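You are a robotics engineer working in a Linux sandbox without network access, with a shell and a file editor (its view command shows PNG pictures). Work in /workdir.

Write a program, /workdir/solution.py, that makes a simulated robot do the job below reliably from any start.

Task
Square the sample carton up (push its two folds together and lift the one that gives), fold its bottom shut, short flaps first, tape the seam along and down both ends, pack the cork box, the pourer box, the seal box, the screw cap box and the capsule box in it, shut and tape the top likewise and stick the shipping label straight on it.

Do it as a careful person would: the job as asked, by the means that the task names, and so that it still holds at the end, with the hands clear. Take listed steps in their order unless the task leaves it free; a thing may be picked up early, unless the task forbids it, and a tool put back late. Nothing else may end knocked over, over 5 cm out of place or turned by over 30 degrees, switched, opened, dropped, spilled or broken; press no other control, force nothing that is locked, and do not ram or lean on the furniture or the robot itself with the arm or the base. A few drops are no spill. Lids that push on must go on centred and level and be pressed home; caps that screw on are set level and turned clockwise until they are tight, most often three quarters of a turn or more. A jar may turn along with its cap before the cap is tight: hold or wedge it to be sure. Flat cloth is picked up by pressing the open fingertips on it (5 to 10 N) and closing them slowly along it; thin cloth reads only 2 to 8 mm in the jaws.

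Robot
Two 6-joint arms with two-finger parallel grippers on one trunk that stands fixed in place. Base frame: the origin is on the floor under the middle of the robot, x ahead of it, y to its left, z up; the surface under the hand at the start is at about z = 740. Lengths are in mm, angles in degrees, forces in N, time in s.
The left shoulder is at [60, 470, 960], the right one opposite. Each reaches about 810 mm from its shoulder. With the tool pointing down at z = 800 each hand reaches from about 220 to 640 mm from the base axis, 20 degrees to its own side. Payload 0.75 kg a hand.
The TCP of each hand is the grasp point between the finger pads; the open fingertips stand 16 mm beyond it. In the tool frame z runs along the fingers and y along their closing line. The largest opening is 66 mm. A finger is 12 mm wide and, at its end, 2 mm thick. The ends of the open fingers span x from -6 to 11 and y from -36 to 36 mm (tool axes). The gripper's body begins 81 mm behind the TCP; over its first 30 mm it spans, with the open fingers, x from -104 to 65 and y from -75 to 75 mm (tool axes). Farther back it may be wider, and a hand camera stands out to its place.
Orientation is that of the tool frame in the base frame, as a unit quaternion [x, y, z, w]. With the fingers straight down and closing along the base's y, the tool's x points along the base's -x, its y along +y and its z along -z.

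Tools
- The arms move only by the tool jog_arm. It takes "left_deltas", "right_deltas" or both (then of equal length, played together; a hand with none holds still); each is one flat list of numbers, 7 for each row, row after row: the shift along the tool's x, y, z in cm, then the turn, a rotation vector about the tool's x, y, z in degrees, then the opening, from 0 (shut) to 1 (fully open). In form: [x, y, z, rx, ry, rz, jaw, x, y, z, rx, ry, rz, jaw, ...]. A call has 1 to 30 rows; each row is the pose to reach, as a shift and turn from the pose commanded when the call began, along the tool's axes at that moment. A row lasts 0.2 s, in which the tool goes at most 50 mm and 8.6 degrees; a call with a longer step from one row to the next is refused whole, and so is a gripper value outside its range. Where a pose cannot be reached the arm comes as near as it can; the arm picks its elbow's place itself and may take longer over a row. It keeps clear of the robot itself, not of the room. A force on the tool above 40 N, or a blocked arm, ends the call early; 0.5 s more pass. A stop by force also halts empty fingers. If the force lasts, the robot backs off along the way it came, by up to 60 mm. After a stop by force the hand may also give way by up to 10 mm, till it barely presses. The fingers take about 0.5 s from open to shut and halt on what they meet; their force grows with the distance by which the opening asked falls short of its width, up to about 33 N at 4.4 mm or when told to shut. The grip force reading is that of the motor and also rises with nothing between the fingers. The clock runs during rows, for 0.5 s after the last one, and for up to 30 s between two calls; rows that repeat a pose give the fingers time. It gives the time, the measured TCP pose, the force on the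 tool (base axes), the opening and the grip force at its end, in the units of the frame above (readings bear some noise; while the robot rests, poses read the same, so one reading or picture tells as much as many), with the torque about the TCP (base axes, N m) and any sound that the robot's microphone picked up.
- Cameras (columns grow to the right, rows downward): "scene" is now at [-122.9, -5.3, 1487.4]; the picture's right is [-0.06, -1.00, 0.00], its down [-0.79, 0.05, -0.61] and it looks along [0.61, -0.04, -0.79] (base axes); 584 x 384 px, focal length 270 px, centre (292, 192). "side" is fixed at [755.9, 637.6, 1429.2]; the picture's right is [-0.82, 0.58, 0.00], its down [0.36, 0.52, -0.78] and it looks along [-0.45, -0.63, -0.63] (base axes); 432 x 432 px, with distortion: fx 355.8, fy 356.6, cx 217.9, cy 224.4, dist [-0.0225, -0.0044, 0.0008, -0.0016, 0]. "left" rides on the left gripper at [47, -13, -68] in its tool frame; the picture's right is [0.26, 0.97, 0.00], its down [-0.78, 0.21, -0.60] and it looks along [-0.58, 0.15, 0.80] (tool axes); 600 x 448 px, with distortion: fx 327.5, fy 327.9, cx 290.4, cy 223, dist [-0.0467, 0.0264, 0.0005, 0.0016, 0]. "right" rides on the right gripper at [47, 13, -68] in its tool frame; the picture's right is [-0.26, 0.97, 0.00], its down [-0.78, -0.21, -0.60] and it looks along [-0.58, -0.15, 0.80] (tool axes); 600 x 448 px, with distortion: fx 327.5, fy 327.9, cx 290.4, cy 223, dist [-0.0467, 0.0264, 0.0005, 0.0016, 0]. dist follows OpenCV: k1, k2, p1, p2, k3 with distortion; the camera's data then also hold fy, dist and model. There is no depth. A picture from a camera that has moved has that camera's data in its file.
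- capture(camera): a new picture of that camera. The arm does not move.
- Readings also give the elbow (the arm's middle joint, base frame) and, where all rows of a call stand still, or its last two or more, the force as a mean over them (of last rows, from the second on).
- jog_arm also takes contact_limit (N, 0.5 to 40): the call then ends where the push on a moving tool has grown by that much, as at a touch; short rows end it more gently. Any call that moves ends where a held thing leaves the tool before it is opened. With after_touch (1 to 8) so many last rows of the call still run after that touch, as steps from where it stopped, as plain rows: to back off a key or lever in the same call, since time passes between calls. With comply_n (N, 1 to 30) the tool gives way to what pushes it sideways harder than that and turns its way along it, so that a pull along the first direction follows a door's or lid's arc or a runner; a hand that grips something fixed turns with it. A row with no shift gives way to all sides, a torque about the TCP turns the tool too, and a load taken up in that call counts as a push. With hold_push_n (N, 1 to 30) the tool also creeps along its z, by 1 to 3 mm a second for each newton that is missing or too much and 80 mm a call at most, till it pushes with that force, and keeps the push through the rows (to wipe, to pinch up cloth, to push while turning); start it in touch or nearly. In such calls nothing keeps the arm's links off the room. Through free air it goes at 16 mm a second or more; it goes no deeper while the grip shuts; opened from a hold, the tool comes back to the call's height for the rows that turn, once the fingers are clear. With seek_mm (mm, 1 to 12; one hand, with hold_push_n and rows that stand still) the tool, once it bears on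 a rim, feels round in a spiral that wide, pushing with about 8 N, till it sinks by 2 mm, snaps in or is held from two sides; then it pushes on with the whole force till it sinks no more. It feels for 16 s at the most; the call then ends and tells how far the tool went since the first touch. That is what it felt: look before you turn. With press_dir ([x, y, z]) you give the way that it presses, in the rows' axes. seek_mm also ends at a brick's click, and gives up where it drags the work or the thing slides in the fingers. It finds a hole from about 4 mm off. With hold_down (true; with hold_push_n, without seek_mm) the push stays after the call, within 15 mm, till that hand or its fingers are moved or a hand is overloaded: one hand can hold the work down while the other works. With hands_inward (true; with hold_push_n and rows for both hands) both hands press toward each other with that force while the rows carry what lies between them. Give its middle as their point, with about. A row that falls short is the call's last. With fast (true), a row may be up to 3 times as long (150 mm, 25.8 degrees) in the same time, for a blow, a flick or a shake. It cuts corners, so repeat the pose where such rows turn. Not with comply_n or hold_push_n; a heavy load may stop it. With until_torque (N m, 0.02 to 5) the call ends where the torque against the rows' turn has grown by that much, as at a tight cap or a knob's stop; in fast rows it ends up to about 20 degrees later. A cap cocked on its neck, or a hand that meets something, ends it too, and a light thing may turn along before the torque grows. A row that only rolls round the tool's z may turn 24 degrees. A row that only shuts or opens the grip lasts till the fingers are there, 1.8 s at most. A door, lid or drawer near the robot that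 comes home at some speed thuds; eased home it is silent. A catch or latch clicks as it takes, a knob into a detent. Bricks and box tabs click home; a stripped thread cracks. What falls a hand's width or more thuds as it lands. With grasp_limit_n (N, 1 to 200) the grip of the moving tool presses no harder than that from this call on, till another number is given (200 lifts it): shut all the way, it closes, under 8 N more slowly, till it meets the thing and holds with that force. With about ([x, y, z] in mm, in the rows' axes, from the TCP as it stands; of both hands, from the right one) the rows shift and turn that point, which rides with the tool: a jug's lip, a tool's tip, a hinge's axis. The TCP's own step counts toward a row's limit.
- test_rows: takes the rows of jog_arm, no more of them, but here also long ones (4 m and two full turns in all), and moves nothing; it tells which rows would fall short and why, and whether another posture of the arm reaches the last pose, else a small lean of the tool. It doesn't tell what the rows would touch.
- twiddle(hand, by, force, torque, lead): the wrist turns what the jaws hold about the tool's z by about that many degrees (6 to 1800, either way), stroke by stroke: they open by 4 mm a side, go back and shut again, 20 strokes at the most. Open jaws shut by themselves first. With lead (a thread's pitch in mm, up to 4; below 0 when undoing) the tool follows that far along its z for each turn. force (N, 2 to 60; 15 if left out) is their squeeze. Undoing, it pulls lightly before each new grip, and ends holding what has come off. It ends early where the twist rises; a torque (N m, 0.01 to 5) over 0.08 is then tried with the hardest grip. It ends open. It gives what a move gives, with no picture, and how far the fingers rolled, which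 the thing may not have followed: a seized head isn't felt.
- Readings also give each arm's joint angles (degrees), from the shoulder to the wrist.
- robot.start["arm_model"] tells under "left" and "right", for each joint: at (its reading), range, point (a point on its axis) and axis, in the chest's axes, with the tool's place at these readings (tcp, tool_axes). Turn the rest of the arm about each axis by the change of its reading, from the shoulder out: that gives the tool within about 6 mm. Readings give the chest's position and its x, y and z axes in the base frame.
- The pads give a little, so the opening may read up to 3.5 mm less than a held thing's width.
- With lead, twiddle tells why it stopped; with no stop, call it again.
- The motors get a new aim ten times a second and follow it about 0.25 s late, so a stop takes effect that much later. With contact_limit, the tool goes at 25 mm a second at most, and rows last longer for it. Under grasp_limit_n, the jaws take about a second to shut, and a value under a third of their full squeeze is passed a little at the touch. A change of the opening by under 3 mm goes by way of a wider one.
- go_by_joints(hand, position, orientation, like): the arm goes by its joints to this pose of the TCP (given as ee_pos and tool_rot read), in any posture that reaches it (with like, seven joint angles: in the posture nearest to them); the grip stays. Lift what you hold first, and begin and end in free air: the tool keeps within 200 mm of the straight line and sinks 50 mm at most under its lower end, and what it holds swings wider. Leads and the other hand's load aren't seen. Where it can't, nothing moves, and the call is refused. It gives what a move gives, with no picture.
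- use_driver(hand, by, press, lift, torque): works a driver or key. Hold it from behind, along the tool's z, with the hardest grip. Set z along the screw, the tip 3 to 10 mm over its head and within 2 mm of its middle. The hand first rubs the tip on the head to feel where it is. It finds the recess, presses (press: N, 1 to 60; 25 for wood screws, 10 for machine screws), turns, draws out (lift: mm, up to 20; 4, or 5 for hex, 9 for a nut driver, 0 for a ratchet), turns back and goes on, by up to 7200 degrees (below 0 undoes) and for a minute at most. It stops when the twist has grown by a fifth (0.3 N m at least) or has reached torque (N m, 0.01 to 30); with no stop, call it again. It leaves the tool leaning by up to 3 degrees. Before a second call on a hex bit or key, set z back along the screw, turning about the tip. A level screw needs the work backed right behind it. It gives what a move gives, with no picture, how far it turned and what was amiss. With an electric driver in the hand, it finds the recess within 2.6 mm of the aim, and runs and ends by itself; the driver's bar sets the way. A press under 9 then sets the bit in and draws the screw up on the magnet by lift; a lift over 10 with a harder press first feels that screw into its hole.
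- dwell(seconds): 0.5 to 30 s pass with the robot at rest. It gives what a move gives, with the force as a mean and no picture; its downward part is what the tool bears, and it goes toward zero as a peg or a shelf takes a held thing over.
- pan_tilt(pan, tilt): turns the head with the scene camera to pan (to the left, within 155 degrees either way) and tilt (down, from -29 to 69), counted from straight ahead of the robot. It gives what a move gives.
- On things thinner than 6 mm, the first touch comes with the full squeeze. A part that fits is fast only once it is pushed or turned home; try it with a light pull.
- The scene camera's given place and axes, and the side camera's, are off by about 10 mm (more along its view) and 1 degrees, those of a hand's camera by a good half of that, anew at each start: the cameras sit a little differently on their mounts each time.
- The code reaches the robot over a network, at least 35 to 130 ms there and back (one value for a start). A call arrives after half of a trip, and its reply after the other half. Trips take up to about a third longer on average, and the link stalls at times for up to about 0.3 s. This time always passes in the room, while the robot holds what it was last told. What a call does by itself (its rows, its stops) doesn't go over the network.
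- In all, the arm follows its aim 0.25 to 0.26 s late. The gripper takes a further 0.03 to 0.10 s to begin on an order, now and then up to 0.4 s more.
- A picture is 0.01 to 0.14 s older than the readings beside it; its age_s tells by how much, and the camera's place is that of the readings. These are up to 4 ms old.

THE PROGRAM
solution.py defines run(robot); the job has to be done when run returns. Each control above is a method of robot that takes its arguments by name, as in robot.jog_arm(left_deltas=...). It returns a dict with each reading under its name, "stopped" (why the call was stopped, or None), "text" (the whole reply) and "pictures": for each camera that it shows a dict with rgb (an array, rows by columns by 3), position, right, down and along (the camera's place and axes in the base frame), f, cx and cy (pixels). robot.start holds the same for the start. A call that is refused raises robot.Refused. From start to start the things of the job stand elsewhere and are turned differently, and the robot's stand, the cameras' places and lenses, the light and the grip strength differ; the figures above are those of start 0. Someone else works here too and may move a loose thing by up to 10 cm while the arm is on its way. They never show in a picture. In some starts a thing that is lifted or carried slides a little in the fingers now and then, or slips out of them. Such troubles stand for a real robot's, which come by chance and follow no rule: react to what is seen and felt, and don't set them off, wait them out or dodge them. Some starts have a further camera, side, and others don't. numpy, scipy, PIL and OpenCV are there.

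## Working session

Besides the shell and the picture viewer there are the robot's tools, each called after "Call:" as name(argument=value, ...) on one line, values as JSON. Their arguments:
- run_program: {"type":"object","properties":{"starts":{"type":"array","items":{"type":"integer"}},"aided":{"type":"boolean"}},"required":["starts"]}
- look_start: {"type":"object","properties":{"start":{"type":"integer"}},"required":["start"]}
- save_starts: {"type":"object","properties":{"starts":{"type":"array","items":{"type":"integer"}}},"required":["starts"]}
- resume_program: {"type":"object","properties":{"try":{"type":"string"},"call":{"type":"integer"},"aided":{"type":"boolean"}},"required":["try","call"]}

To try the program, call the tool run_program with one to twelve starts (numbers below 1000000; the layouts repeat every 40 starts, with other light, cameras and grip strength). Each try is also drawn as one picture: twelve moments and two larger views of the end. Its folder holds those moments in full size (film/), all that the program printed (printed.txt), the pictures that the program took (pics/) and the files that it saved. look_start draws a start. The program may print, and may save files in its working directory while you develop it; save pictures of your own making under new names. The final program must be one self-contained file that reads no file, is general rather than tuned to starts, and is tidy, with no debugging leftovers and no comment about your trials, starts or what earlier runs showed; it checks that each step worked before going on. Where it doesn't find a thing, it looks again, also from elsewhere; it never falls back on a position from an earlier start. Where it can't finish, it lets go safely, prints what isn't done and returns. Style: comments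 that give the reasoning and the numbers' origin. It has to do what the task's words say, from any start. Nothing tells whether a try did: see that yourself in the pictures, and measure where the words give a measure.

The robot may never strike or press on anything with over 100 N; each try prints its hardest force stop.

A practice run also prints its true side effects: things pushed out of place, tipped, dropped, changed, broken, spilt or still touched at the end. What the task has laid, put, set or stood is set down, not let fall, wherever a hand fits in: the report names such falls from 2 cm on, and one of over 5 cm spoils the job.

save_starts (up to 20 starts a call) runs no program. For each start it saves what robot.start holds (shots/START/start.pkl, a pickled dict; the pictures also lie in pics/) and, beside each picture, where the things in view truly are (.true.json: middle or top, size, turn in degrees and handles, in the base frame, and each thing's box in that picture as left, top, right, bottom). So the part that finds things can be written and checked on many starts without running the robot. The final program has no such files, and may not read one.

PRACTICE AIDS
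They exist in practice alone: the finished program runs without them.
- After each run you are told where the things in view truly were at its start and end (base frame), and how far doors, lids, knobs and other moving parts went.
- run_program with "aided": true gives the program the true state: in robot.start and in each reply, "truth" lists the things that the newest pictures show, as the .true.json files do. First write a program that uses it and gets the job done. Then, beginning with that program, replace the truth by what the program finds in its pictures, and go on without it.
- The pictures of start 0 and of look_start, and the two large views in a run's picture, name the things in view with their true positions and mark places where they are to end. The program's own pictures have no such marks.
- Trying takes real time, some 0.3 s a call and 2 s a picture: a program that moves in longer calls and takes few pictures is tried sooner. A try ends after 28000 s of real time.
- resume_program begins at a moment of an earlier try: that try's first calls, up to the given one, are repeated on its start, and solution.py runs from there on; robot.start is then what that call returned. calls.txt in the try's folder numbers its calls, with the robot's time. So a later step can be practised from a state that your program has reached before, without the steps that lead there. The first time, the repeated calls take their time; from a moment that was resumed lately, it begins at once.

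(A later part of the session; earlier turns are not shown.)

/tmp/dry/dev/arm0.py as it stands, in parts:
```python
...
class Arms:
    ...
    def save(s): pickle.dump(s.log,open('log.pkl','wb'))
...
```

Call:
run_program(starts=[220,221,222,223,224,225,226,227,228,229,282,242])

```text
start 220: the program ran to its end; ended at 1106 s after 578 calls; force stops 0; side effects: none; picture: runs/110_start220/film.png
truly, at the start (base frame, mm): sample carton middle [395.0, -15.0, 742.0], turned -90.0 degrees; cork box middle [285.0, 190.0, 759.0], turned -86.0 degrees; sample carton inside top [350.0, -15.0, 828.0], turned -90.0 degrees; pourer box middle [370.0, 200.0, 760.0], turned -93.0 degrees; seal box middle [450.0, 190.0, 757.0], turned -88.0 degrees; screw cap box middle [320.0, 382.0, 758.0], turned -52.0 degrees; capsule box middle [448.0, 292.0, 760.0], turned -177.0 degrees; shipping label middle [555.0, 210.0, 815.0], turned -90.0 degrees; sample carton left bottom flap middle [305.0, 20.0, 749.0], turned to 0.0 degrees (shut 90.0, open 0.0); sample carton front bottom flap middle [301.0, -15.0, 742.0], turned to 0.0 degrees (shut 90.0, open 0.0); label feeder middle [581.0, 210.0, 777.0], turned -90.0 degrees; sample carton left wall middle [395.0, 20.0, 749.0], turned to 2.0 degrees (shut 90.0, open 0.0); sample carton back bottom flap middle [301.0, -185.0, 752.0], turned to 0.0 degrees (shut 90.0, open 0.0); sample carton back wall middle [395.0, -185.0, 752.0], turned to 178.0 degrees (shut 90.0, open 0.0); sample carton left top flap middle [485.0, 20.0, 749.0], turned to 0.0 degrees (shut 90.0, open 0.0); sample carton front top flap middle [489.0, -15.0, 742.0], turned to 0.0 degrees (shut 90.0, open 0.0)
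truly, at the end (base frame, mm): cork box middle [408.0, -237.0, 766.0], turned -54.0 degrees; sample carton inside top [379.0, -193.0, 748.0], turned -49.0 degrees; pourer box middle [420.0, -245.0, 805.0], turned -50.0 degrees; seal box middle [378.0, -122.0, 764.0], turned 131.0 degrees; screw cap box middle [326.0, -176.0, 765.0], turned 131.0 degrees; capsule box middle [322.0, -166.0, 803.0], turned 131.0 degrees; shipping label middle [413.0, -158.0, 845.0], turned -139.0 degrees
truly, parts that move: sample carton left bottom flap turns from 90 (shut) to 0 (open) degrees: 0 at the start, 0 to 94.6 on the way, 89.7 at the end; sample carton front bottom flap turns from 90 (shut) to 0 (open) degrees: 0 at the start, 0 to 90.3 on the way, 90 at the end; sample carton left wall turns from 90 (shut) to 0 (open) degrees: 2 at the start, 2 to 128.3 on the way, 89.8 at the end; sample carton back bottom flap turns from 90 (shut) to 0 (open) degrees: 0 at the start, -0.1 to 90.3 on the way, 90 at the end; sample carton back wall turns from 90 (shut) to 0 (open) degrees: 178 at the start, 51.7 to 178 on the way, 90.2 at the end; sample carton left top flap turns from 90 (shut) to 0 (open) degrees: 0 at the start, 0 to 99.2 on the way, 90 at the end; sample carton front top flap turns from 90 (shut) to 0 (open) degrees: 0 at the start, 0 to 90.3 on the way, 90.3 at the end; sample carton back top flap turns from 90 (shut) to 0 (open) degrees: 0 at the start, -2.2 to 90.3 on the way, 89.7 at the end
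The carton is packed, taped and labelled.

start 221: the program ran to its end; ended at 1060 s after 592 calls; force stops 0; side effects: none; picture: runs/110_start221/film.png
truly, at the start (base frame, mm): sample carton middle [471.0, -64.0, 742.0], turned -94.0 degrees; cork box middle [328.0, 128.0, 759.0], turned 94.0 degrees; sample carton inside top [427.0, -61.0, 828.0], turned -94.0 degrees; pourer box middle [407.0, 133.0, 760.0], turned -103.0 degrees; seal box middle [522.0, 172.0, 757.0], turned -100.0 degrees; screw cap box middle [351.0, 303.0, 758.0], turned 11.0 degrees; capsule box middle [605.0, 275.0, 760.0], turned 88.0 degrees; shipping label middle [628.0, 136.0, 815.0], turned -103.0 degrees; sample carton left bottom flap middle [384.0, -23.0, 749.0], turned to 0.0 degrees (shut 90.0, open 0.0); sample carton front bottom flap middle [378.0, -58.0, 742.0], turned to 0.0 degrees (shut 90.0, open 0.0); sample carton back bottom flap middle [366.0, -227.0, 752.0], turned to 0.0 degrees (shut 90.0, open 0.0); sample carton left wall middle [474.0, -29.0, 749.0], turned to 2.0 degrees (shut 90.0, open 0.0); sample carton right bottom flap middle [368.0, -263.0, 745.0], turned to -0.0 degrees (shut 90.0, open 0.0); label feeder middle [653.0, 130.0, 777.0], turned -103.0 degrees; sample carton back wall middle [460.0, -234.0, 752.0], turned to 178.0 degrees (shut 90.0, open 0.0); sample carton right wall middle [457.0, -269.0, 745.0], turned to 2.0 degrees (shut 90.0, open 0.0)
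truly, at the end (base frame, mm): cork box middle [437.0, -237.0, 766.0], turned -46.0 degrees; sample carton inside top [388.0, -187.0, 748.0], turned -47.0 degrees; pourer box middle [432.0, -236.0, 805.0], turned -46.0 degrees; seal box middle [380.0, -115.0, 764.0], turned 135.0 degrees; screw cap box middle [335.0, -176.0, 765.0], turned -45.0 degrees; capsule box middle [345.0, -181.0, 803.0], turned -39.0 degrees; shipping label middle [418.0, -151.0, 845.0], turned -136.0 degrees
truly, parts that move: sample carton left bottom flap turns from 90 (shut) to 0 (open) degrees: 0 at the start, 0 to 92.6 on the way, 89.7 at the end; sample carton front bottom flap turns from 90 (shut) to 0 (open) degrees: 0 at the start, 0 to 90.3 on the way, 90 at the end; sample carton back bottom flap turns from 90 (shut) to 0 (open) degrees: 0 at the start, 0 to 90.3 on the way, 90 at the end; sample carton left wall turns from 90 (shut) to 0 (open) degrees: 2 at the start, 2 to 130.3 on the way, 89.8 at the end; sample carton right bottom flap turns from 90 (shut) to 0 (open) degrees: -0 at the start, -0 to 102.5 on the way, 89.7 at the end; sample carton back wall turns from 90 (shut) to 0 (open) degrees: 178 at the start, 49.7 to 178 on the way, 90.2 at the end; sample carton right wall turns from 90 (shut) to 0 (open) degrees: 2 at the start, 2 to 130.3 on the way, 89.8 at the end; sample carton left top flap turns from 90 (shut) to 0 (open) degrees: 0 at the start, 0 to 99.7 on the way, 90 at the end
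The carton is packed, taped and labelled.

start 222: the program ran to its end; ended at 1222 s after 655 calls; force stops 5, the hardest at 48 N; side effects: none; picture: runs/110_start222/film.png
truly, at the start (base frame, mm): sample carton middle [494.0, -156.0, 742.0], turned -85.0 degrees; cork box middle [380.0, 78.0, 759.0], turned 98.0 degrees; sample carton inside top [450.0, -160.0, 828.0], turned -85.0 degrees; pourer box middle [449.0, 311.0, 760.0], turned 148.0 degrees; seal box middle [546.0, 113.0, 757.0], turned -178.0 degrees; screw cap box middle [423.0, 198.0, 758.0], turned -174.0 degrees; capsule box middle [638.0, 231.0, 760.0], turned 51.0 degrees; shipping label middle [660.0, 101.0, 815.0], turned -93.0 degrees; clamp disc middle [425.0, 815.0, 750.0], turned -90.0 degrees; sample carton left bottom flap middle [401.0, -129.0, 749.0], turned to 0.0 degrees (shut 90.0, open 0.0); sample carton front bottom flap middle [401.0, -164.0, 742.0], turned to 0.0 degrees (shut 90.0, open 0.0); sample carton left wall middle [491.0, -121.0, 749.0], turned to 2.0 degrees (shut 90.0, open 0.0); sample carton back bottom flap middle [416.0, -333.0, 752.0], turned to 0.0 degrees (shut 90.0, open 0.0); sample carton left top flap middle [581.0, -113.0, 749.0], turned to 0.0 degrees (shut 90.0, open 0.0); sample carton back wall middle [509.0, -325.0, 752.0], turned to 178.0 degrees (shut 90.0, open 0.0); sample carton front top flap middle [588.0, -147.0, 742.0], turned to 0.0 degrees (shut 90.0, open 0.0)
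truly, at the end (base frame, mm): sample carton middle [474.0, -135.0, 792.0], turned -47.0 degrees; cork box middle [457.0, -240.0, 766.0], turned -47.0 degrees; sample carton inside top [410.0, -194.0, 748.0], turned -47.0 degrees; pourer box middle [451.0, -239.0, 805.0], turned 133.0 degrees; seal box middle [418.0, -124.0, 764.0], turned 133.0 degrees; screw cap box middle [356.0, -174.0, 765.0], turned 134.0 degrees; capsule box middle [362.0, -172.0, 803.0], turned -47.0 degrees; shipping label middle [441.0, -162.0, 845.0], turned -138.0 degrees
truly, parts that move: sample carton left bottom flap turns from 90 (shut) to 0 (open) degrees: 0 at the start, 0 to 117.6 on the way, 89.7 at the end; sample carton front bottom flap turns from 90 (shut) to 0 (open) degrees: 0 at the start, 0 to 90.3 on the way, 90 at the end; sample carton left wall turns from 90 (shut) to 0 (open) degrees: 2 at the start, 2 to 131.7 on the way, 89.7 at the end; sample carton back bottom flap turns from 90 (shut) to 0 (open) degrees: 0 at the start, 0 to 90.3 on the way, 90 at the end; sample carton left top flap turns from 90 (shut) to 0 (open) degrees: 0 at the start, 0 to 99.7 on the way, 90 at the end; sample carton back wall turns from 90 (shut) to 0 (open) degrees: 178 at the start, 48.3 to 178 on the way, 90.3 at the end; sample carton front top flap turns from 90 (shut) to 0 (open) degrees: 0 at the start, -6.7 to 90.3 on the way, 90.3 at the end; sample carton back top flap turns from 90 (shut) to 0 (open) degrees: 0 at the start, -2.8 to 90.3 on the way, 89.8 at the end
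Trying again, as the way to the seal box does not give.
Trying again, as the way to the seal box does not give.
The carton is packed, taped and labelled.

start 223: the program ran to its end; ended at 1118 s after 614 calls; force stops 0; side effects: none; picture: runs/110_start223/film.png
truly, at the start (base frame, mm): sample carton middle [296.0, -134.0, 742.0], turned -82.0 degrees; cork box middle [316.0, 66.0, 759.0], turned 163.0 degrees; sample carton inside top [252.0, -140.0, 828.0], turned -82.0 degrees; pourer box middle [387.0, 320.0, 760.0], turned -26.0 degrees; seal box middle [459.0, 110.0, 757.0], turned 56.0 degrees; screw cap box middle [308.0, 187.0, 758.0], turned -158.0 degrees; capsule box middle [533.0, 224.0, 760.0], turned -40.0 degrees; shipping label middle [564.0, 85.0, 815.0], turned -102.0 degrees; sample carton left wall middle [291.0, -99.0, 749.0], turned to 2.0 degrees (shut 90.0, open 0.0); sample carton left top flap middle [380.0, -86.0, 749.0], turned to 0.0 degrees (shut 90.0, open 0.0); sample carton front top flap middle [389.0, -121.0, 742.0], turned to 0.0 degrees (shut 90.0, open 0.0); sample carton left bottom flap middle [202.0, -111.0, 749.0], turned to 0.0 degrees (shut 90.0, open 0.0); sample carton front bottom flap middle [203.0, -146.0, 742.0], turned to 0.0 degrees (shut 90.0, open 0.0); sample carton back wall middle [319.0, -302.0, 752.0], turned to 178.0 degrees (shut 90.0, open 0.0); sample carton back top flap middle [412.0, -289.0, 752.0], turned to 0.0 degrees (shut 90.0, open 0.0); sample carton back bottom flap middle [226.0, -315.0, 752.0], turned to 0.0 degrees (shut 90.0, open 0.0)
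truly, at the end (base frame, mm): cork box middle [409.0, -235.0, 766.0], turned 131.0 degrees; sample carton inside top [373.0, -190.0, 748.0], turned -50.0 degrees; pourer box middle [415.0, -238.0, 805.0], turned -48.0 degrees; seal box middle [372.0, -118.0, 764.0], turned 133.0 degrees; screw cap box middle [321.0, -171.0, 765.0], turned 133.0 degrees; capsule box middle [320.0, -165.0, 803.0], turned -48.0 degrees; shipping label middle [405.0, -163.0, 845.0], turned -141.0 degrees; clamp disc middle [325.0, 815.0, 750.0], turned -90.0 degrees
truly, parts that move: sample carton left wall turns from 90 (shut) to 0 (open) degrees: 2 at the start, 2 to 126.7 on the way, 89.6 at the end; sample carton left top flap turns from 90 (shut) to 0 (open) degrees: 0 at the start, 0 to 100 on the way, 90 at the end; sample carton front top flap turns from 90 (shut) to 0 (open) degrees: 0 at the start, -0.8 to 90.3 on the way, 90.3 at the end; sample carton left bottom flap turns from 90 (shut) to 0 (open) degrees: 0 at the start, 0 to 110.7 on the way, 89.7 at the end; sample carton front bottom flap turns from 90 (shut) to 0 (open) degrees: 0 at the start, 0 to 90.3 on the way, 90 at the end; sample carton back wall turns from 90 (shut) to 0 (open) degrees: 178 at the start, 53.3 to 178 on the way, 90.4 at the end; sample carton back top flap turns from 90 (shut) to 0 (open) degrees: 0 at the start, -2.8 to 90.3 on the way, 89.7 at the end; sample carton back bottom flap turns from 90 (shut) to 0 (open) degrees: 0 at the start, -0.1 to 90.3 on the way, 90 at the end
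The carton is packed, taped and labelled.

start 224: the program ran to its end; ended at 1102 s after 592 calls; force stops 0; side effects: none; picture: runs/110_start224/film.png
truly, at the start (base frame, mm): sample carton middle [475.0, -91.0, 742.0], turned -77.0 degrees; cork box middle [330.0, 75.0, 759.0], turned -70.0 degrees; sample carton inside top [432.0, -102.0, 828.0], turned -77.0 degrees; pourer box middle [613.0, 307.0, 760.0], turned -14.0 degrees; seal box middle [438.0, 126.0, 757.0], turned 88.0 degrees; screw cap box middle [350.0, 228.0, 758.0], turned -29.0 degrees; capsule box middle [410.0, 347.0, 760.0], turned -90.0 degrees; shipping label middle [552.0, 169.0, 815.0], turned -123.0 degrees; label feeder middle [574.0, 154.0, 777.0], turned -123.0 degrees; sample carton left bottom flap middle [380.0, -78.0, 749.0], turned to 0.0 degrees (shut 90.0, open 0.0); sample carton front bottom flap middle [384.0, -113.0, 742.0], turned to 0.0 degrees (shut 90.0, open 0.0); sample carton left wall middle [467.0, -57.0, 749.0], turned to 2.0 degrees (shut 90.0, open 0.0); sample carton left top flap middle [555.0, -36.0, 749.0], turned to 0.0 degrees (shut 90.0, open 0.0); sample carton back bottom flap middle [424.0, -278.0, 752.0], turned to 0.0 degrees (shut 90.0, open 0.0); sample carton front top flap middle [566.0, -70.0, 742.0], turned to 0.0 degrees (shut 90.0, open 0.0); sample carton back wall middle [515.0, -257.0, 752.0], turned to 178.0 degrees (shut 90.0, open 0.0)
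truly, at the end (base frame, mm): cork box middle [419.0, -234.0, 766.0], turned 130.0 degrees; sample carton inside top [384.0, -196.0, 748.0], turned -49.0 degrees; pourer box middle [424.0, -245.0, 805.0], turned -50.0 degrees; seal box middle [387.0, -122.0, 764.0], turned 131.0 degrees; screw cap box middle [331.0, -178.0, 765.0], turned -51.0 degrees; capsule box middle [334.0, -174.0, 803.0], turned 128.0 degrees; shipping label middle [418.0, -168.0, 845.0], turned -139.0 degrees
truly, parts that move: sample carton left bottom flap turns from 90 (shut) to 0 (open) degrees: 0 at the start, 0 to 97.1 on the way, 89.7 at the end; sample carton front bottom flap turns from 90 (shut) to 0 (open) degrees: 0 at the start, 0 to 90.3 on the way, 90 at the end; sample carton left wall turns from 90 (shut) to 0 (open) degrees: 2 at the start, 2 to 129.2 on the way, 89.8 at the end; sample carton left top flap turns from 90 (shut) to 0 (open) degrees: 0 at the start, 0 to 99.8 on the way, 89.9 at the end; sample carton back bottom flap turns from 90 (shut) to 0 (open) degrees: 0 at the start, 0 to 90.3 on the way, 90 at the end; sample carton front top flap turns from 90 (shut) to 0 (open) degrees: 0 at the start, 0 to 90.3 on the way, 90.2 at the end; sample carton back wall turns from 90 (shut) to 0 (open) degrees: 178 at the start, 50.8 to 178 on the way, 90.2 at the end; sample carton back top flap turns from 90 (shut) to 0 (open) degrees: 0 at the start, -1.3 to 90.3 on the way, 89.8 at the end
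The carton is packed, taped and labelled.

start 225: the program ran to its end; ended at 1156 s after 626 calls; force stops 0; side effects: none; picture: runs/110_start225/film.png
truly, at the start (base frame, mm): sample carton middle [395.0, -165.0, 742.0], turned -90.0 degrees; cork box middle [285.0, 40.0, 759.0], turned -86.0 degrees; sample carton inside top [350.0, -165.0, 828.0], turned -90.0 degrees; pourer box middle [370.0, 50.0, 760.0], turned -93.0 degrees; seal box middle [449.0, 78.0, 757.0], turned 107.0 degrees; screw cap box middle [309.0, 194.0, 758.0], turned 158.0 degrees; capsule box middle [454.0, 171.0, 760.0], turned 5.0 degrees; shipping label middle [555.0, 60.0, 815.0], turned -90.0 degrees; sample carton left bottom flap middle [305.0, -130.0, 749.0], turned to 0.0 degrees (shut 90.0, open 0.0); sample carton front bottom flap middle [301.0, -165.0, 742.0], turned to 0.0 degrees (shut 90.0, open 0.0); sample carton left wall middle [395.0, -130.0, 749.0], turned to 2.0 degrees (shut 90.0, open 0.0); sample carton back bottom flap middle [301.0, -335.0, 752.0], turned to 0.0 degrees (shut 90.0, open 0.0); sample carton left top flap middle [485.0, -130.0, 749.0], turned to 0.0 degrees (shut 90.0, open 0.0); sample carton back wall middle [395.0, -335.0, 752.0], turned to 178.0 degrees (shut 90.0, open 0.0); sample carton front top flap middle [489.0, -165.0, 742.0], turned to 0.0 degrees (shut 90.0, open 0.0); sample carton right bottom flap middle [305.0, -370.0, 745.0], turned to -0.0 degrees (shut 90.0, open 0.0)
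truly, at the end (base frame, mm): sample carton middle [429.0, -140.0, 792.0], turned -50.0 degrees; cork box middle [395.0, -235.0, 766.0], turned -52.0 degrees; sample carton inside top [362.0, -196.0, 748.0], turned -50.0 degrees; pourer box middle [403.0, -246.0, 805.0], turned 128.0 degrees; seal box middle [361.0, -123.0, 764.0], turned -51.0 degrees; screw cap box middle [307.0, -171.0, 765.0], turned -50.0 degrees; capsule box middle [310.0, -169.0, 803.0], turned -50.0 degrees; shipping label middle [395.0, -166.0, 845.0], turned -140.0 degrees; red tape gun middle [428.0, -607.0, 769.0], turned 10.0 degrees; clamp disc middle [325.0, 765.0, 750.0], turned -90.0 degrees
truly, parts that move: sample carton left bottom flap turns from 90 (shut) to 0 (open) degrees: 0 at the start, 0 to 96.3 on the way, 89.7 at the end; sample carton front bottom flap turns from 90 (shut) to 0 (open) degrees: 0 at the start, 0 to 90.3 on the way, 90 at the end; sample carton left wall turns from 90 (shut) to 0 (open) degrees: 2 at the start, 2 to 127.4 on the way, 89.7 at the end; sample carton back bottom flap turns from 90 (shut) to 0 (open) degrees: 0 at the start, -0.1 to 90.3 on the way, 90 at the end; sample carton left top flap turns from 90 (shut) to 0 (open) degrees: 0 at the start, -0.5 to 99.7 on the way, 90 at the end; sample carton back wall turns from 90 (shut) to 0 (open) degrees: 178 at the start, 52.6 to 178 on the way, 90.3 at the end; sample carton front top flap turns from 90 (shut) to 0 (open) degrees: 0 at the start, -0.3 to 90.3 on the way, 90.3 at the end; sample carton right bottom flap turns from 90 (shut) to 0 (open) degrees: -0 at the start, -0 to 98.5 on the way, 89.7 at the end
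The carton is packed, taped and labelled.

start 226: the program ran to its end; ended at 1191 s after 662 calls; force stops 0; side effects: none; picture: runs/110_start226/film.png
truly, at the start (base frame, mm): sample carton middle [428.0, -141.0, 742.0], turned -90.0 degrees; cork box middle [295.0, 75.0, 759.0], turned -87.0 degrees; sample carton inside top [383.0, -141.0, 828.0], turned -90.0 degrees; pourer box middle [366.0, 53.0, 760.0], turned -93.0 degrees; seal box middle [450.0, 64.0, 757.0], turned 164.0 degrees; screw cap box middle [292.0, 189.0, 758.0], turned 85.0 degrees; capsule box middle [438.0, 238.0, 760.0], turned -9.0 degrees; shipping label middle [572.0, 122.0, 815.0], turned -80.0 degrees; sample carton left bottom flap middle [338.0, -105.0, 749.0], turned to 0.0 degrees (shut 90.0, open 0.0); sample carton front bottom flap middle [334.0, -140.0, 742.0], turned to 0.0 degrees (shut 90.0, open 0.0); sample carton left wall middle [428.0, -105.0, 749.0], turned to 2.0 degrees (shut 90.0, open 0.0); sample carton back bottom flap middle [334.0, -310.0, 752.0], turned to 0.0 degrees (shut 90.0, open 0.0); sample carton back wall middle [428.0, -310.0, 752.0], turned to 178.0 degrees (shut 90.0, open 0.0); sample carton right bottom flap middle [338.0, -345.0, 745.0], turned to -0.0 degrees (shut 90.0, open 0.0); sample carton left top flap middle [518.0, -105.0, 749.0], turned to 0.0 degrees (shut 90.0, open 0.0); sample carton front top flap middle [521.0, -141.0, 742.0], turned to 0.0 degrees (shut 90.0, open 0.0)
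truly, at the end (base frame, mm): sample carton middle [453.0, -132.0, 792.0], turned -45.0 degrees; cork box middle [439.0, -248.0, 766.0], turned 135.0 degrees; sample carton inside top [392.0, -193.0, 748.0], turned -45.0 degrees; pourer box middle [435.0, -244.0, 805.0], turned 135.0 degrees; seal box middle [388.0, -122.0, 764.0], turned -44.0 degrees; screw cap box middle [331.0, -177.0, 765.0], turned -44.0 degrees; capsule box middle [336.0, -174.0, 803.0], turned 134.0 degrees; shipping label middle [419.0, -162.0, 845.0], turned -136.0 degrees; red tape gun middle [417.0, -572.0, 769.0], turned 3.0 degrees; clamp disc middle [325.0, 765.0, 750.0], turned -90.0 degrees
truly, parts that move: sample carton left bottom flap turns from 90 (shut) to 0 (open) degrees: 0 at the start, 0 to 98.5 on the way, 89.7 at the end; sample carton front bottom flap turns from 90 (shut) to 0 (open) degrees: 0 at the start, 0 to 90.3 on the way, 90 at the end; sample carton left wall turns from 90 (shut) to 0 (open) degrees: 2 at the start, 2 to 126.9 on the way, 89.7 at the end; sample carton back bottom flap turns from 90 (shut) to 0 (open) degrees: 0 at the start, 0 to 90.3 on the way, 90 at the end; sample carton back wall turns from 90 (shut) to 0 (open) degrees: 178 at the start, 53.1 to 178 on the way, 90.3 at the end; sample carton right bottom flap turns from 90 (shut) to 0 (open) degrees: -0 at the start, -0 to 97.6 on the way, 89.7 at the end; sample carton left top flap turns from 90 (shut) to 0 (open) degrees: 0 at the start, -0.4 to 99.8 on the way, 90 at the end; sample carton front top flap turns from 90 (shut) to 0 (open) degrees: 0 at the start, -0.1 to 90.3 on the way, 90.3 at the end
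The carton is packed, taped and labelled.

start 227: the program ran to its end; ended at 1113 s after 578 calls; force stops 0; side effects: none; picture: runs/110_start227/film.png
truly, at the start (base frame, mm): sample carton middle [429.0, -126.0, 742.0], turned -85.0 degrees; cork box middle [389.0, 145.0, 759.0], turned 5.0 degrees; sample carton inside top [385.0, -130.0, 828.0], turned -85.0 degrees; pourer box middle [505.0, 105.0, 760.0], turned 130.0 degrees; seal box middle [498.0, 212.0, 757.0], turned 4.0 degrees; screw cap box middle [369.0, 318.0, 758.0], turned 30.0 degrees; capsule box middle [578.0, 308.0, 760.0], turned 149.0 degrees; shipping label middle [607.0, 177.0, 815.0], turned -91.0 degrees; sample carton left bottom flap middle [336.0, -99.0, 749.0], turned to 0.0 degrees (shut 90.0, open 0.0); sample carton front bottom flap middle [336.0, -134.0, 742.0], turned to 0.0 degrees (shut 90.0, open 0.0); sample carton left wall middle [426.0, -91.0, 749.0], turned to 2.0 degrees (shut 90.0, open 0.0); label feeder middle [633.0, 177.0, 777.0], turned -91.0 degrees; sample carton back bottom flap middle [350.0, -303.0, 752.0], turned to 0.0 degrees (shut 90.0, open 0.0); sample carton left top flap middle [516.0, -84.0, 749.0], turned to 0.0 degrees (shut 90.0, open 0.0); sample carton back wall middle [444.0, -296.0, 752.0], turned to 178.0 degrees (shut 90.0, open 0.0); sample carton right bottom flap middle [357.0, -338.0, 745.0], turned to -0.0 degrees (shut 90.0, open 0.0)
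truly, at the end (base frame, mm): sample carton middle [446.0, -134.0, 792.0], turned -44.0 degrees; cork box middle [432.0, -242.0, 766.0], turned -43.0 degrees; sample carton inside top [385.0, -196.0, 748.0], turned -44.0 degrees; pourer box middle [436.0, -244.0, 805.0], turned 136.0 degrees; seal box middle [384.0, -117.0, 764.0], turned -44.0 degrees; screw cap box middle [327.0, -174.0, 765.0], turned -43.0 degrees; capsule box middle [338.0, -182.0, 803.0], turned -43.0 degrees; shipping label middle [417.0, -163.0, 845.0], turned -133.0 degrees
truly, parts that move: sample carton left bottom flap turns from 90 (shut) to 0 (open) degrees: 0 at the start, 0 to 100.4 on the way, 89.7 at the end; sample carton front bottom flap turns from 90 (shut) to 0 (open) degrees: 0 at the start, 0 to 90.3 on the way, 90 at the end; sample carton left wall turns from 90 (shut) to 0 (open) degrees: 2 at the start, 2 to 129.7 on the way, 89.7 at the end; sample carton back bottom flap turns from 90 (shut) to 0 (open) degrees: 0 at the start, 0 to 90.3 on the way, 90 at the end; sample carton left top flap turns from 90 (shut) to 0 (open) degrees: 0 at the start, -1.7 to 99.8 on the way, 90 at the end; sample carton back wall turns from 90 (shut) to 0 (open) degrees: 178 at the start, 50.3 to 178 on the way, 90.3 at the end; sample carton right bottom flap turns from 90 (shut) to 0 (open) degrees: -0 at the start, -0 to 96.7 on the way, 89.7 at the end; sample carton front top flap turns from 90 (shut) to 0 (open) degrees: 0 at the start, 0 to 90.3 on the way, 90.2 at the end
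The carton is packed, taped and labelled.

start 228: the program ran to its end; ended at 1100 s after 617 calls; force stops 0; side effects: none; picture: runs/110_start228/film.png
truly, at the start (base frame, mm): sample carton middle [379.0, -255.0, 742.0], turned -102.0 degrees; cork box middle [345.0, -41.0, 759.0], turned 1.0 degrees; sample carton inside top [335.0, -246.0, 828.0], turned -102.0 degrees; pourer box middle [330.0, 249.0, 760.0], turned -166.0 degrees; seal box middle [433.0, 57.0, 757.0], turned -174.0 degrees; screw cap box middle [278.0, 39.0, 758.0], turned -166.0 degrees; capsule box middle [391.0, 142.0, 760.0], turned 8.0 degrees; shipping label middle [573.0, -3.0, 815.0], turned -72.0 degrees; sample carton left top flap middle [474.0, -239.0, 749.0], turned to 0.0 degrees (shut 90.0, open 0.0); sample carton front top flap middle [471.0, -274.0, 742.0], turned to 0.0 degrees (shut 90.0, open 0.0); sample carton left wall middle [386.0, -221.0, 749.0], turned to 2.0 degrees (shut 90.0, open 0.0); sample carton back top flap middle [437.0, -441.0, 752.0], turned to 0.0 degrees (shut 90.0, open 0.0); sample carton back wall middle [345.0, -422.0, 752.0], turned to 178.0 degrees (shut 90.0, open 0.0); sample carton left bottom flap middle [298.0, -203.0, 749.0], turned to 0.0 degrees (shut 90.0, open 0.0); sample carton front bottom flap middle [287.0, -237.0, 742.0], turned to 0.0 degrees (shut 90.0, open 0.0); sample carton right top flap middle [426.0, -474.0, 745.0], turned to -0.0 degrees (shut 90.0, open 0.0)
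truly, at the end (base frame, mm): cork box middle [428.0, -237.0, 766.0], turned 132.0 degrees; sample carton inside top [386.0, -193.0, 748.0], turned -47.0 degrees; pourer box middle [430.0, -244.0, 805.0], turned 131.0 degrees; seal box middle [388.0, -128.0, 764.0], turned -48.0 degrees; screw cap box middle [333.0, -173.0, 765.0], turned 134.0 degrees; capsule box middle [331.0, -168.0, 803.0], turned -47.0 degrees; shipping label middle [413.0, -156.0, 845.0], turned -137.0 degrees; clamp disc middle [325.0, 715.0, 750.0], turned -90.0 degrees; red tape gun middle [473.0, -659.0, 769.0], turned 19.0 degrees
truly, parts that move: sample carton left top flap turns from 90 (shut) to 0 (open) degrees: 0 at the start, 0 to 99.7 on the way, 89.9 at the end; sample carton front top flap turns from 90 (shut) to 0 (open) degrees: 0 at the start, -0.5 to 90.3 on the way, 90.2 at the end; sample carton left wall turns from 90 (shut) to 0 (open) degrees: 2 at the start, 2 to 126.2 on the way, 89.9 at the end; sample carton back top flap turns from 90 (shut) to 0 (open) degrees: 0 at the start, -3.3 to 90.3 on the way, 89.8 at the end; sample carton back wall turns from 90 (shut) to 0 (open) degrees: 178 at the start, 53.8 to 178 on the way, 90.1 at the end; sample carton left bottom flap turns from 90 (shut) to 0 (open) degrees: 0 at the start, 0 to 113.7 on the way, 89.7 at the end; sample carton front bottom flap turns from 90 (shut) to 0 (open) degrees: 0 at the start, -0.1 to 90.3 on the way, 90 at the end; sample carton right top flap turns from 90 (shut) to 0 (open) degrees: -0 at the start, -0 to 98.6 on the way, 89.9 at the end
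The carton is packed, taped and labelled.

start 229: the program ran to its end; ended at 1182 s after 688 calls; force stops 0; side effects: none; picture: runs/110_start229/film.png
truly, at the start (base frame, mm): sample carton middle [445.0, -65.0, 742.0], turned -90.0 degrees; cork box middle [335.0, 140.0, 759.0], turned -86.0 degrees; sample carton inside top [400.0, -65.0, 828.0], turned -90.0 degrees; pourer box middle [420.0, 150.0, 760.0], turned -93.0 degrees; seal box middle [500.0, 160.0, 757.0], turned 126.0 degrees; screw cap box middle [367.0, 302.0, 758.0], turned -54.0 degrees; capsule box middle [482.0, 302.0, 760.0], turned -142.0 degrees; shipping label middle [605.0, 160.0, 815.0], turned -90.0 degrees; sample carton left bottom flap middle [355.0, -30.0, 749.0], turned to 0.0 degrees (shut 90.0, open 0.0); sample carton front bottom flap middle [351.0, -65.0, 742.0], turned to 0.0 degrees (shut 90.0, open 0.0); sample carton left wall middle [445.0, -30.0, 749.0], turned to 2.0 degrees (shut 90.0, open 0.0); sample carton back bottom flap middle [351.0, -235.0, 752.0], turned to 0.0 degrees (shut 90.0, open 0.0); sample carton back wall middle [445.0, -235.0, 752.0], turned to 178.0 degrees (shut 90.0, open 0.0); sample carton right bottom flap middle [355.0, -270.0, 745.0], turned to -0.0 degrees (shut 90.0, open 0.0); sample carton left top flap middle [535.0, -30.0, 749.0], turned to 0.0 degrees (shut 90.0, open 0.0); sample carton front top flap middle [539.0, -65.0, 742.0], turned to 0.0 degrees (shut 90.0, open 0.0)
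truly, at the end (base frame, mm): cork box middle [437.0, -231.0, 766.0], turned 133.0 degrees; sample carton inside top [403.0, -189.0, 748.0], turned -48.0 degrees; pourer box middle [441.0, -236.0, 805.0], turned -48.0 degrees; seal box middle [411.0, -125.0, 764.0], turned -40.0 degrees; screw cap box middle [349.0, -171.0, 765.0], turned 132.0 degrees; capsule box middle [353.0, -169.0, 803.0], turned 131.0 degrees; shipping label middle [437.0, -154.0, 845.0], turned -137.0 degrees
truly, parts that move: sample carton left bottom flap turns from 90 (shut) to 0 (open) degrees: 0 at the start, 0 to 104.1 on the way, 89.7 at the end; sample carton front bottom flap turns from 90 (shut) to 0 (open) degrees: 0 at the start, 0 to 90.3 on the way, 90 at the end; sample carton left wall turns from 90 (shut) to 0 (open) degrees: 2 at the start, 2 to 128.4 on the way, 89.8 at the end; sample carton back bottom flap turns from 90 (shut) to 0 (open) degrees: 0 at the start, 0 to 90.3 on the way, 90 at the end; sample carton back wall turns from 90 (shut) to 0 (open) degrees: 178 at the start, 51.6 to 178 on the way, 90.2 at the end; sample carton right bottom flap turns from 90 (shut) to 0 (open) degrees: -0 at the start, -0 to 98.6 on the way, 89.7 at the end; sample carton left top flap turns from 90 (shut) to 0 (open) degrees: 0 at the start, 0 to 99.7 on the way, 90 at the end; sample carton front top flap turns from 90 (shut) to 0 (open) degrees: 0 at the start, 0 to 90.3 on the way, 90.2 at the end
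The carton is packed, taped and labelled.

start 282: the program ran to its end; ended at 1138 s after 626 calls; force stops 0; side effects: none; picture: runs/110_start282/film.png
truly, at the start (base frame, mm): cork box middle [376.0, 81.0, 759.0], turned -18.0 degrees; sample carton inside top [450.0, -115.0, 828.0], turned -90.0 degrees; pourer box middle [470.0, 100.0, 760.0], turned -93.0 degrees; seal box middle [549.0, 61.0, 757.0], turned -179.0 degrees; screw cap box middle [409.0, 294.0, 758.0], turned -121.0 degrees; capsule box middle [617.0, 254.0, 760.0], turned 72.0 degrees; shipping label middle [655.0, 110.0, 815.0], turned -90.0 degrees; sample carton left bottom flap middle [405.0, -80.0, 749.0], turned to 0.0 degrees (shut 90.0, open 0.0); sample carton front bottom flap middle [401.0, -115.0, 742.0], turned to 0.0 degrees (shut 90.0, open 0.0); sample carton back bottom flap middle [401.0, -285.0, 752.0], turned to 0.0 degrees (shut 90.0, open 0.0); sample carton left wall middle [495.0, -80.0, 749.0], turned to 2.0 degrees (shut 90.0, open 0.0); sample carton back wall middle [495.0, -285.0, 752.0], turned to 178.0 degrees (shut 90.0, open 0.0); sample carton left top flap middle [585.0, -80.0, 749.0], turned to 0.0 degrees (shut 90.0, open 0.0); sample carton front top flap middle [589.0, -115.0, 742.0], turned to 0.0 degrees (shut 90.0, open 0.0); label feeder middle [681.0, 110.0, 777.0], turned -90.0 degrees; sample carton back top flap middle [589.0, -285.0, 752.0], turned to 0.0 degrees (shut 90.0, open 0.0)
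truly, at the end (base frame, mm): cork box middle [443.0, -235.0, 766.0], turned -49.0 degrees; sample carton inside top [409.0, -192.0, 748.0], turned -49.0 degrees; pourer box middle [455.0, -243.0, 805.0], turned -50.0 degrees; seal box middle [408.0, -125.0, 764.0], turned 129.0 degrees; screw cap box middle [356.0, -176.0, 765.0], turned 131.0 degrees; capsule box middle [360.0, -171.0, 803.0], turned 130.0 degrees; shipping label middle [442.0, -156.0, 845.0], turned -138.0 degrees
truly, parts that move: sample carton left bottom flap turns from 90 (shut) to 0 (open) degrees: 0 at the start, 0 to 102.2 on the way, 89.7 at the end; sample carton front bottom flap turns from 90 (shut) to 0 (open) degrees: 0 at the start, 0 to 90.3 on the way, 90 at the end; sample carton back bottom flap turns from 90 (shut) to 0 (open) degrees: 0 at the start, 0 to 90.3 on the way, 90 at the end; sample carton left wall turns from 90 (shut) to 0 (open) degrees: 2 at the start, 2 to 128.1 on the way, 89.7 at the end; sample carton back wall turns from 90 (shut) to 0 (open) degrees: 178 at the start, 51.9 to 178 on the way, 90.3 at the end; sample carton left top flap turns from 90 (shut) to 0 (open) degrees: 0 at the start, 0 to 99.7 on the way, 89.9 at the end; sample carton front top flap turns from 90 (shut) to 0 (open) degrees: 0 at the start, -0.1 to 90.3 on the way, 90.2 at the end; sample carton back top flap turns from 90 (shut) to 0 (open) degrees: 0 at the start, -2.2 to 90.3 on the way, 89.7 at the end
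The carton is packed, taped and labelled.

start 242: the program ran to its end; ended at 1178 s after 617 calls; force stops 0; side effects: none; picture: runs/110_start242/film.png
truly, at the start (base frame, mm): sample carton middle [495.0, -115.0, 742.0], turned -90.0 degrees; cork box middle [376.0, 81.0, 759.0], turned -18.0 degrees; sample carton inside top [450.0, -115.0, 828.0], turned -90.0 degrees; pourer box middle [470.0, 100.0, 760.0], turned -93.0 degrees; seal box middle [549.0, 61.0, 757.0], turned -179.0 degrees; screw cap box middle [409.0, 294.0, 758.0], turned -121.0 degrees; capsule box middle [617.0, 254.0, 760.0], turned 72.0 degrees; shipping label middle [655.0, 110.0, 815.0], turned -90.0 degrees; sample carton left bottom flap middle [405.0, -80.0, 749.0], turned to 0.0 degrees (shut 90.0, open 0.0); sample carton front bottom flap middle [401.0, -115.0, 742.0], turned to 0.0 degrees (shut 90.0, open 0.0); sample carton back bottom flap middle [401.0, -285.0, 752.0], turned to 0.0 degrees (shut 90.0, open 0.0); sample carton left wall middle [495.0, -80.0, 749.0], turned to 2.0 degrees (shut 90.0, open 0.0); sample carton right bottom flap middle [405.0, -320.0, 745.0], turned to -0.0 degrees (shut 90.0, open 0.0); sample carton back wall middle [495.0, -285.0, 752.0], turned to 178.0 degrees (shut 90.0, open 0.0); sample carton right wall middle [495.0, -320.0, 745.0], turned to 2.0 degrees (shut 90.0, open 0.0); sample carton left top flap middle [585.0, -80.0, 749.0], turned to 0.0 degrees (shut 90.0, open 0.0)
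truly, at the end (base frame, mm): cork box middle [448.0, -232.0, 766.0], turned 130.0 degrees; sample carton inside top [413.0, -188.0, 748.0], turned -50.0 degrees; pourer box middle [457.0, -243.0, 805.0], turned -50.0 degrees; seal box middle [414.0, -119.0, 764.0], turned 131.0 degrees; capsule box middle [365.0, -166.0, 803.0], turned 130.0 degrees; shipping label middle [447.0, -161.0, 845.0], turned -140.0 degrees
truly, parts that move: sample carton left bottom flap turns from 90 (shut) to 0 (open) degrees: 0 at the start, 0 to 100.9 on the way, 89.7 at the end; sample carton front bottom flap turns from 90 (shut) to 0 (open) degrees: 0 at the start, 0 to 90.3 on the way, 90 at the end; sample carton back bottom flap turns from 90 (shut) to 0 (open) degrees: 0 at the start, 0 to 90.3 on the way, 90 at the end; sample carton left wall turns from 90 (shut) to 0 (open) degrees: 2 at the start, 2 to 131.4 on the way, 89.6 at the end; sample carton right bottom flap turns from 90 (shut) to 0 (open) degrees: -0 at the start, -0 to 106.5 on the way, 89.7 at the end; sample carton back wall turns from 90 (shut) to 0 (open) degrees: 178 at the start, 48.6 to 178 on the way, 90.4 at the end; sample carton right wall turns from 90 (shut) to 0 (open) degrees: 2 at the start, 2 to 131.4 on the way, 89.6 at the end; sample carton left top flap turns from 90 (shut) to 0 (open) degrees: 0 at the start, 0 to 99.7 on the way, 90 at the end
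The carton is packed, taped and labelled.
```

```bash
cd /workdir && cat > tools/ends.py <<'EOF'
"""ends.py RUN out starts...: the end-wall views of both tapings and the final scene"""
import sys,glob,os,re
from PIL import Image,ImageDraw
run,out,starts=sys.argv[1],sys.argv[2],sys.argv[3:]
W,H=270,202
M=Image.new('RGB',(5*W,H*len(starts)))
for r,s in enumerate(starts):
    d=f'runs/{run}_start{s}'
    P=sorted((int(os.path.basename(f).split('_')[0]),os.path.basename(f).split('_')[1][:-4],f) for f in glob.glob(d+'/pics/*.png'))
    hits=[(a[2],b[2]) for a,b,c in zip(P,P[1:],P[2:]) if (a[1],b[1],c[1])==('left','right','scene') and 2<=b[0]-a[0]<=3 and c[0]-b[0]==1 and a[0]>200]
    print(s,[os.path.basename(h[0]) for h in hits])
    first=[h for h in hits if int(os.path.basename(h[0]).split('_')[0])<P[-1][0]*0.75][-1]
    for k,f in enumerate([*first,*hits[-1]]):
        M.paste(Image.open(f).convert('RGB').resize((W,H)),(k*W,r*H))
    f=[p[2] for p in P if p[1]=='right'][-1]
    M.paste(Image.open(f).convert('RGB').resize((W,H)),(4*W,r*H))
    ImageDraw.Draw(M).text((4,r*H+4),s,fill='yellow')
M.save(out)
EOF
python tools/ends.py 110 tmp/a.png 220 221 222 223 224 225; python tools/ends.py 110 tmp/b.png 226 227 228 229 282 242
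```

```text
220 ['241_left.png', '305_left.png', '502_left.png', '565_left.png']
221 ['253_left.png', '518_left.png', '580_left.png']
222 ['285_left.png', '347_left.png', '582_left.png', '640_left.png']
223 ['263_left.png', '324_left.png', '543_left.png', '605_left.png']
224 ['263_left.png', '327_left.png', '522_left.png', '584_left.png']
225 ['283_left.png', '347_left.png', '554_left.png', '617_left.png']
226 ['317_left.png', '382_left.png', '572_left.png', '632_left.png']
227 ['251_left.png', '313_left.png', '507_left.png', '566_left.png']
228 ['279_left.png', '341_left.png', '541_left.png', '599_left.png']
229 ['339_left.png', '404_left.png', '609_left.png', '670_left.png']
282 ['280_left.png', '342_left.png', '556_left.png', '614_left.png']
242 ['266_left.png', '327_left.png', '544_left.png', '608_left.png']
```

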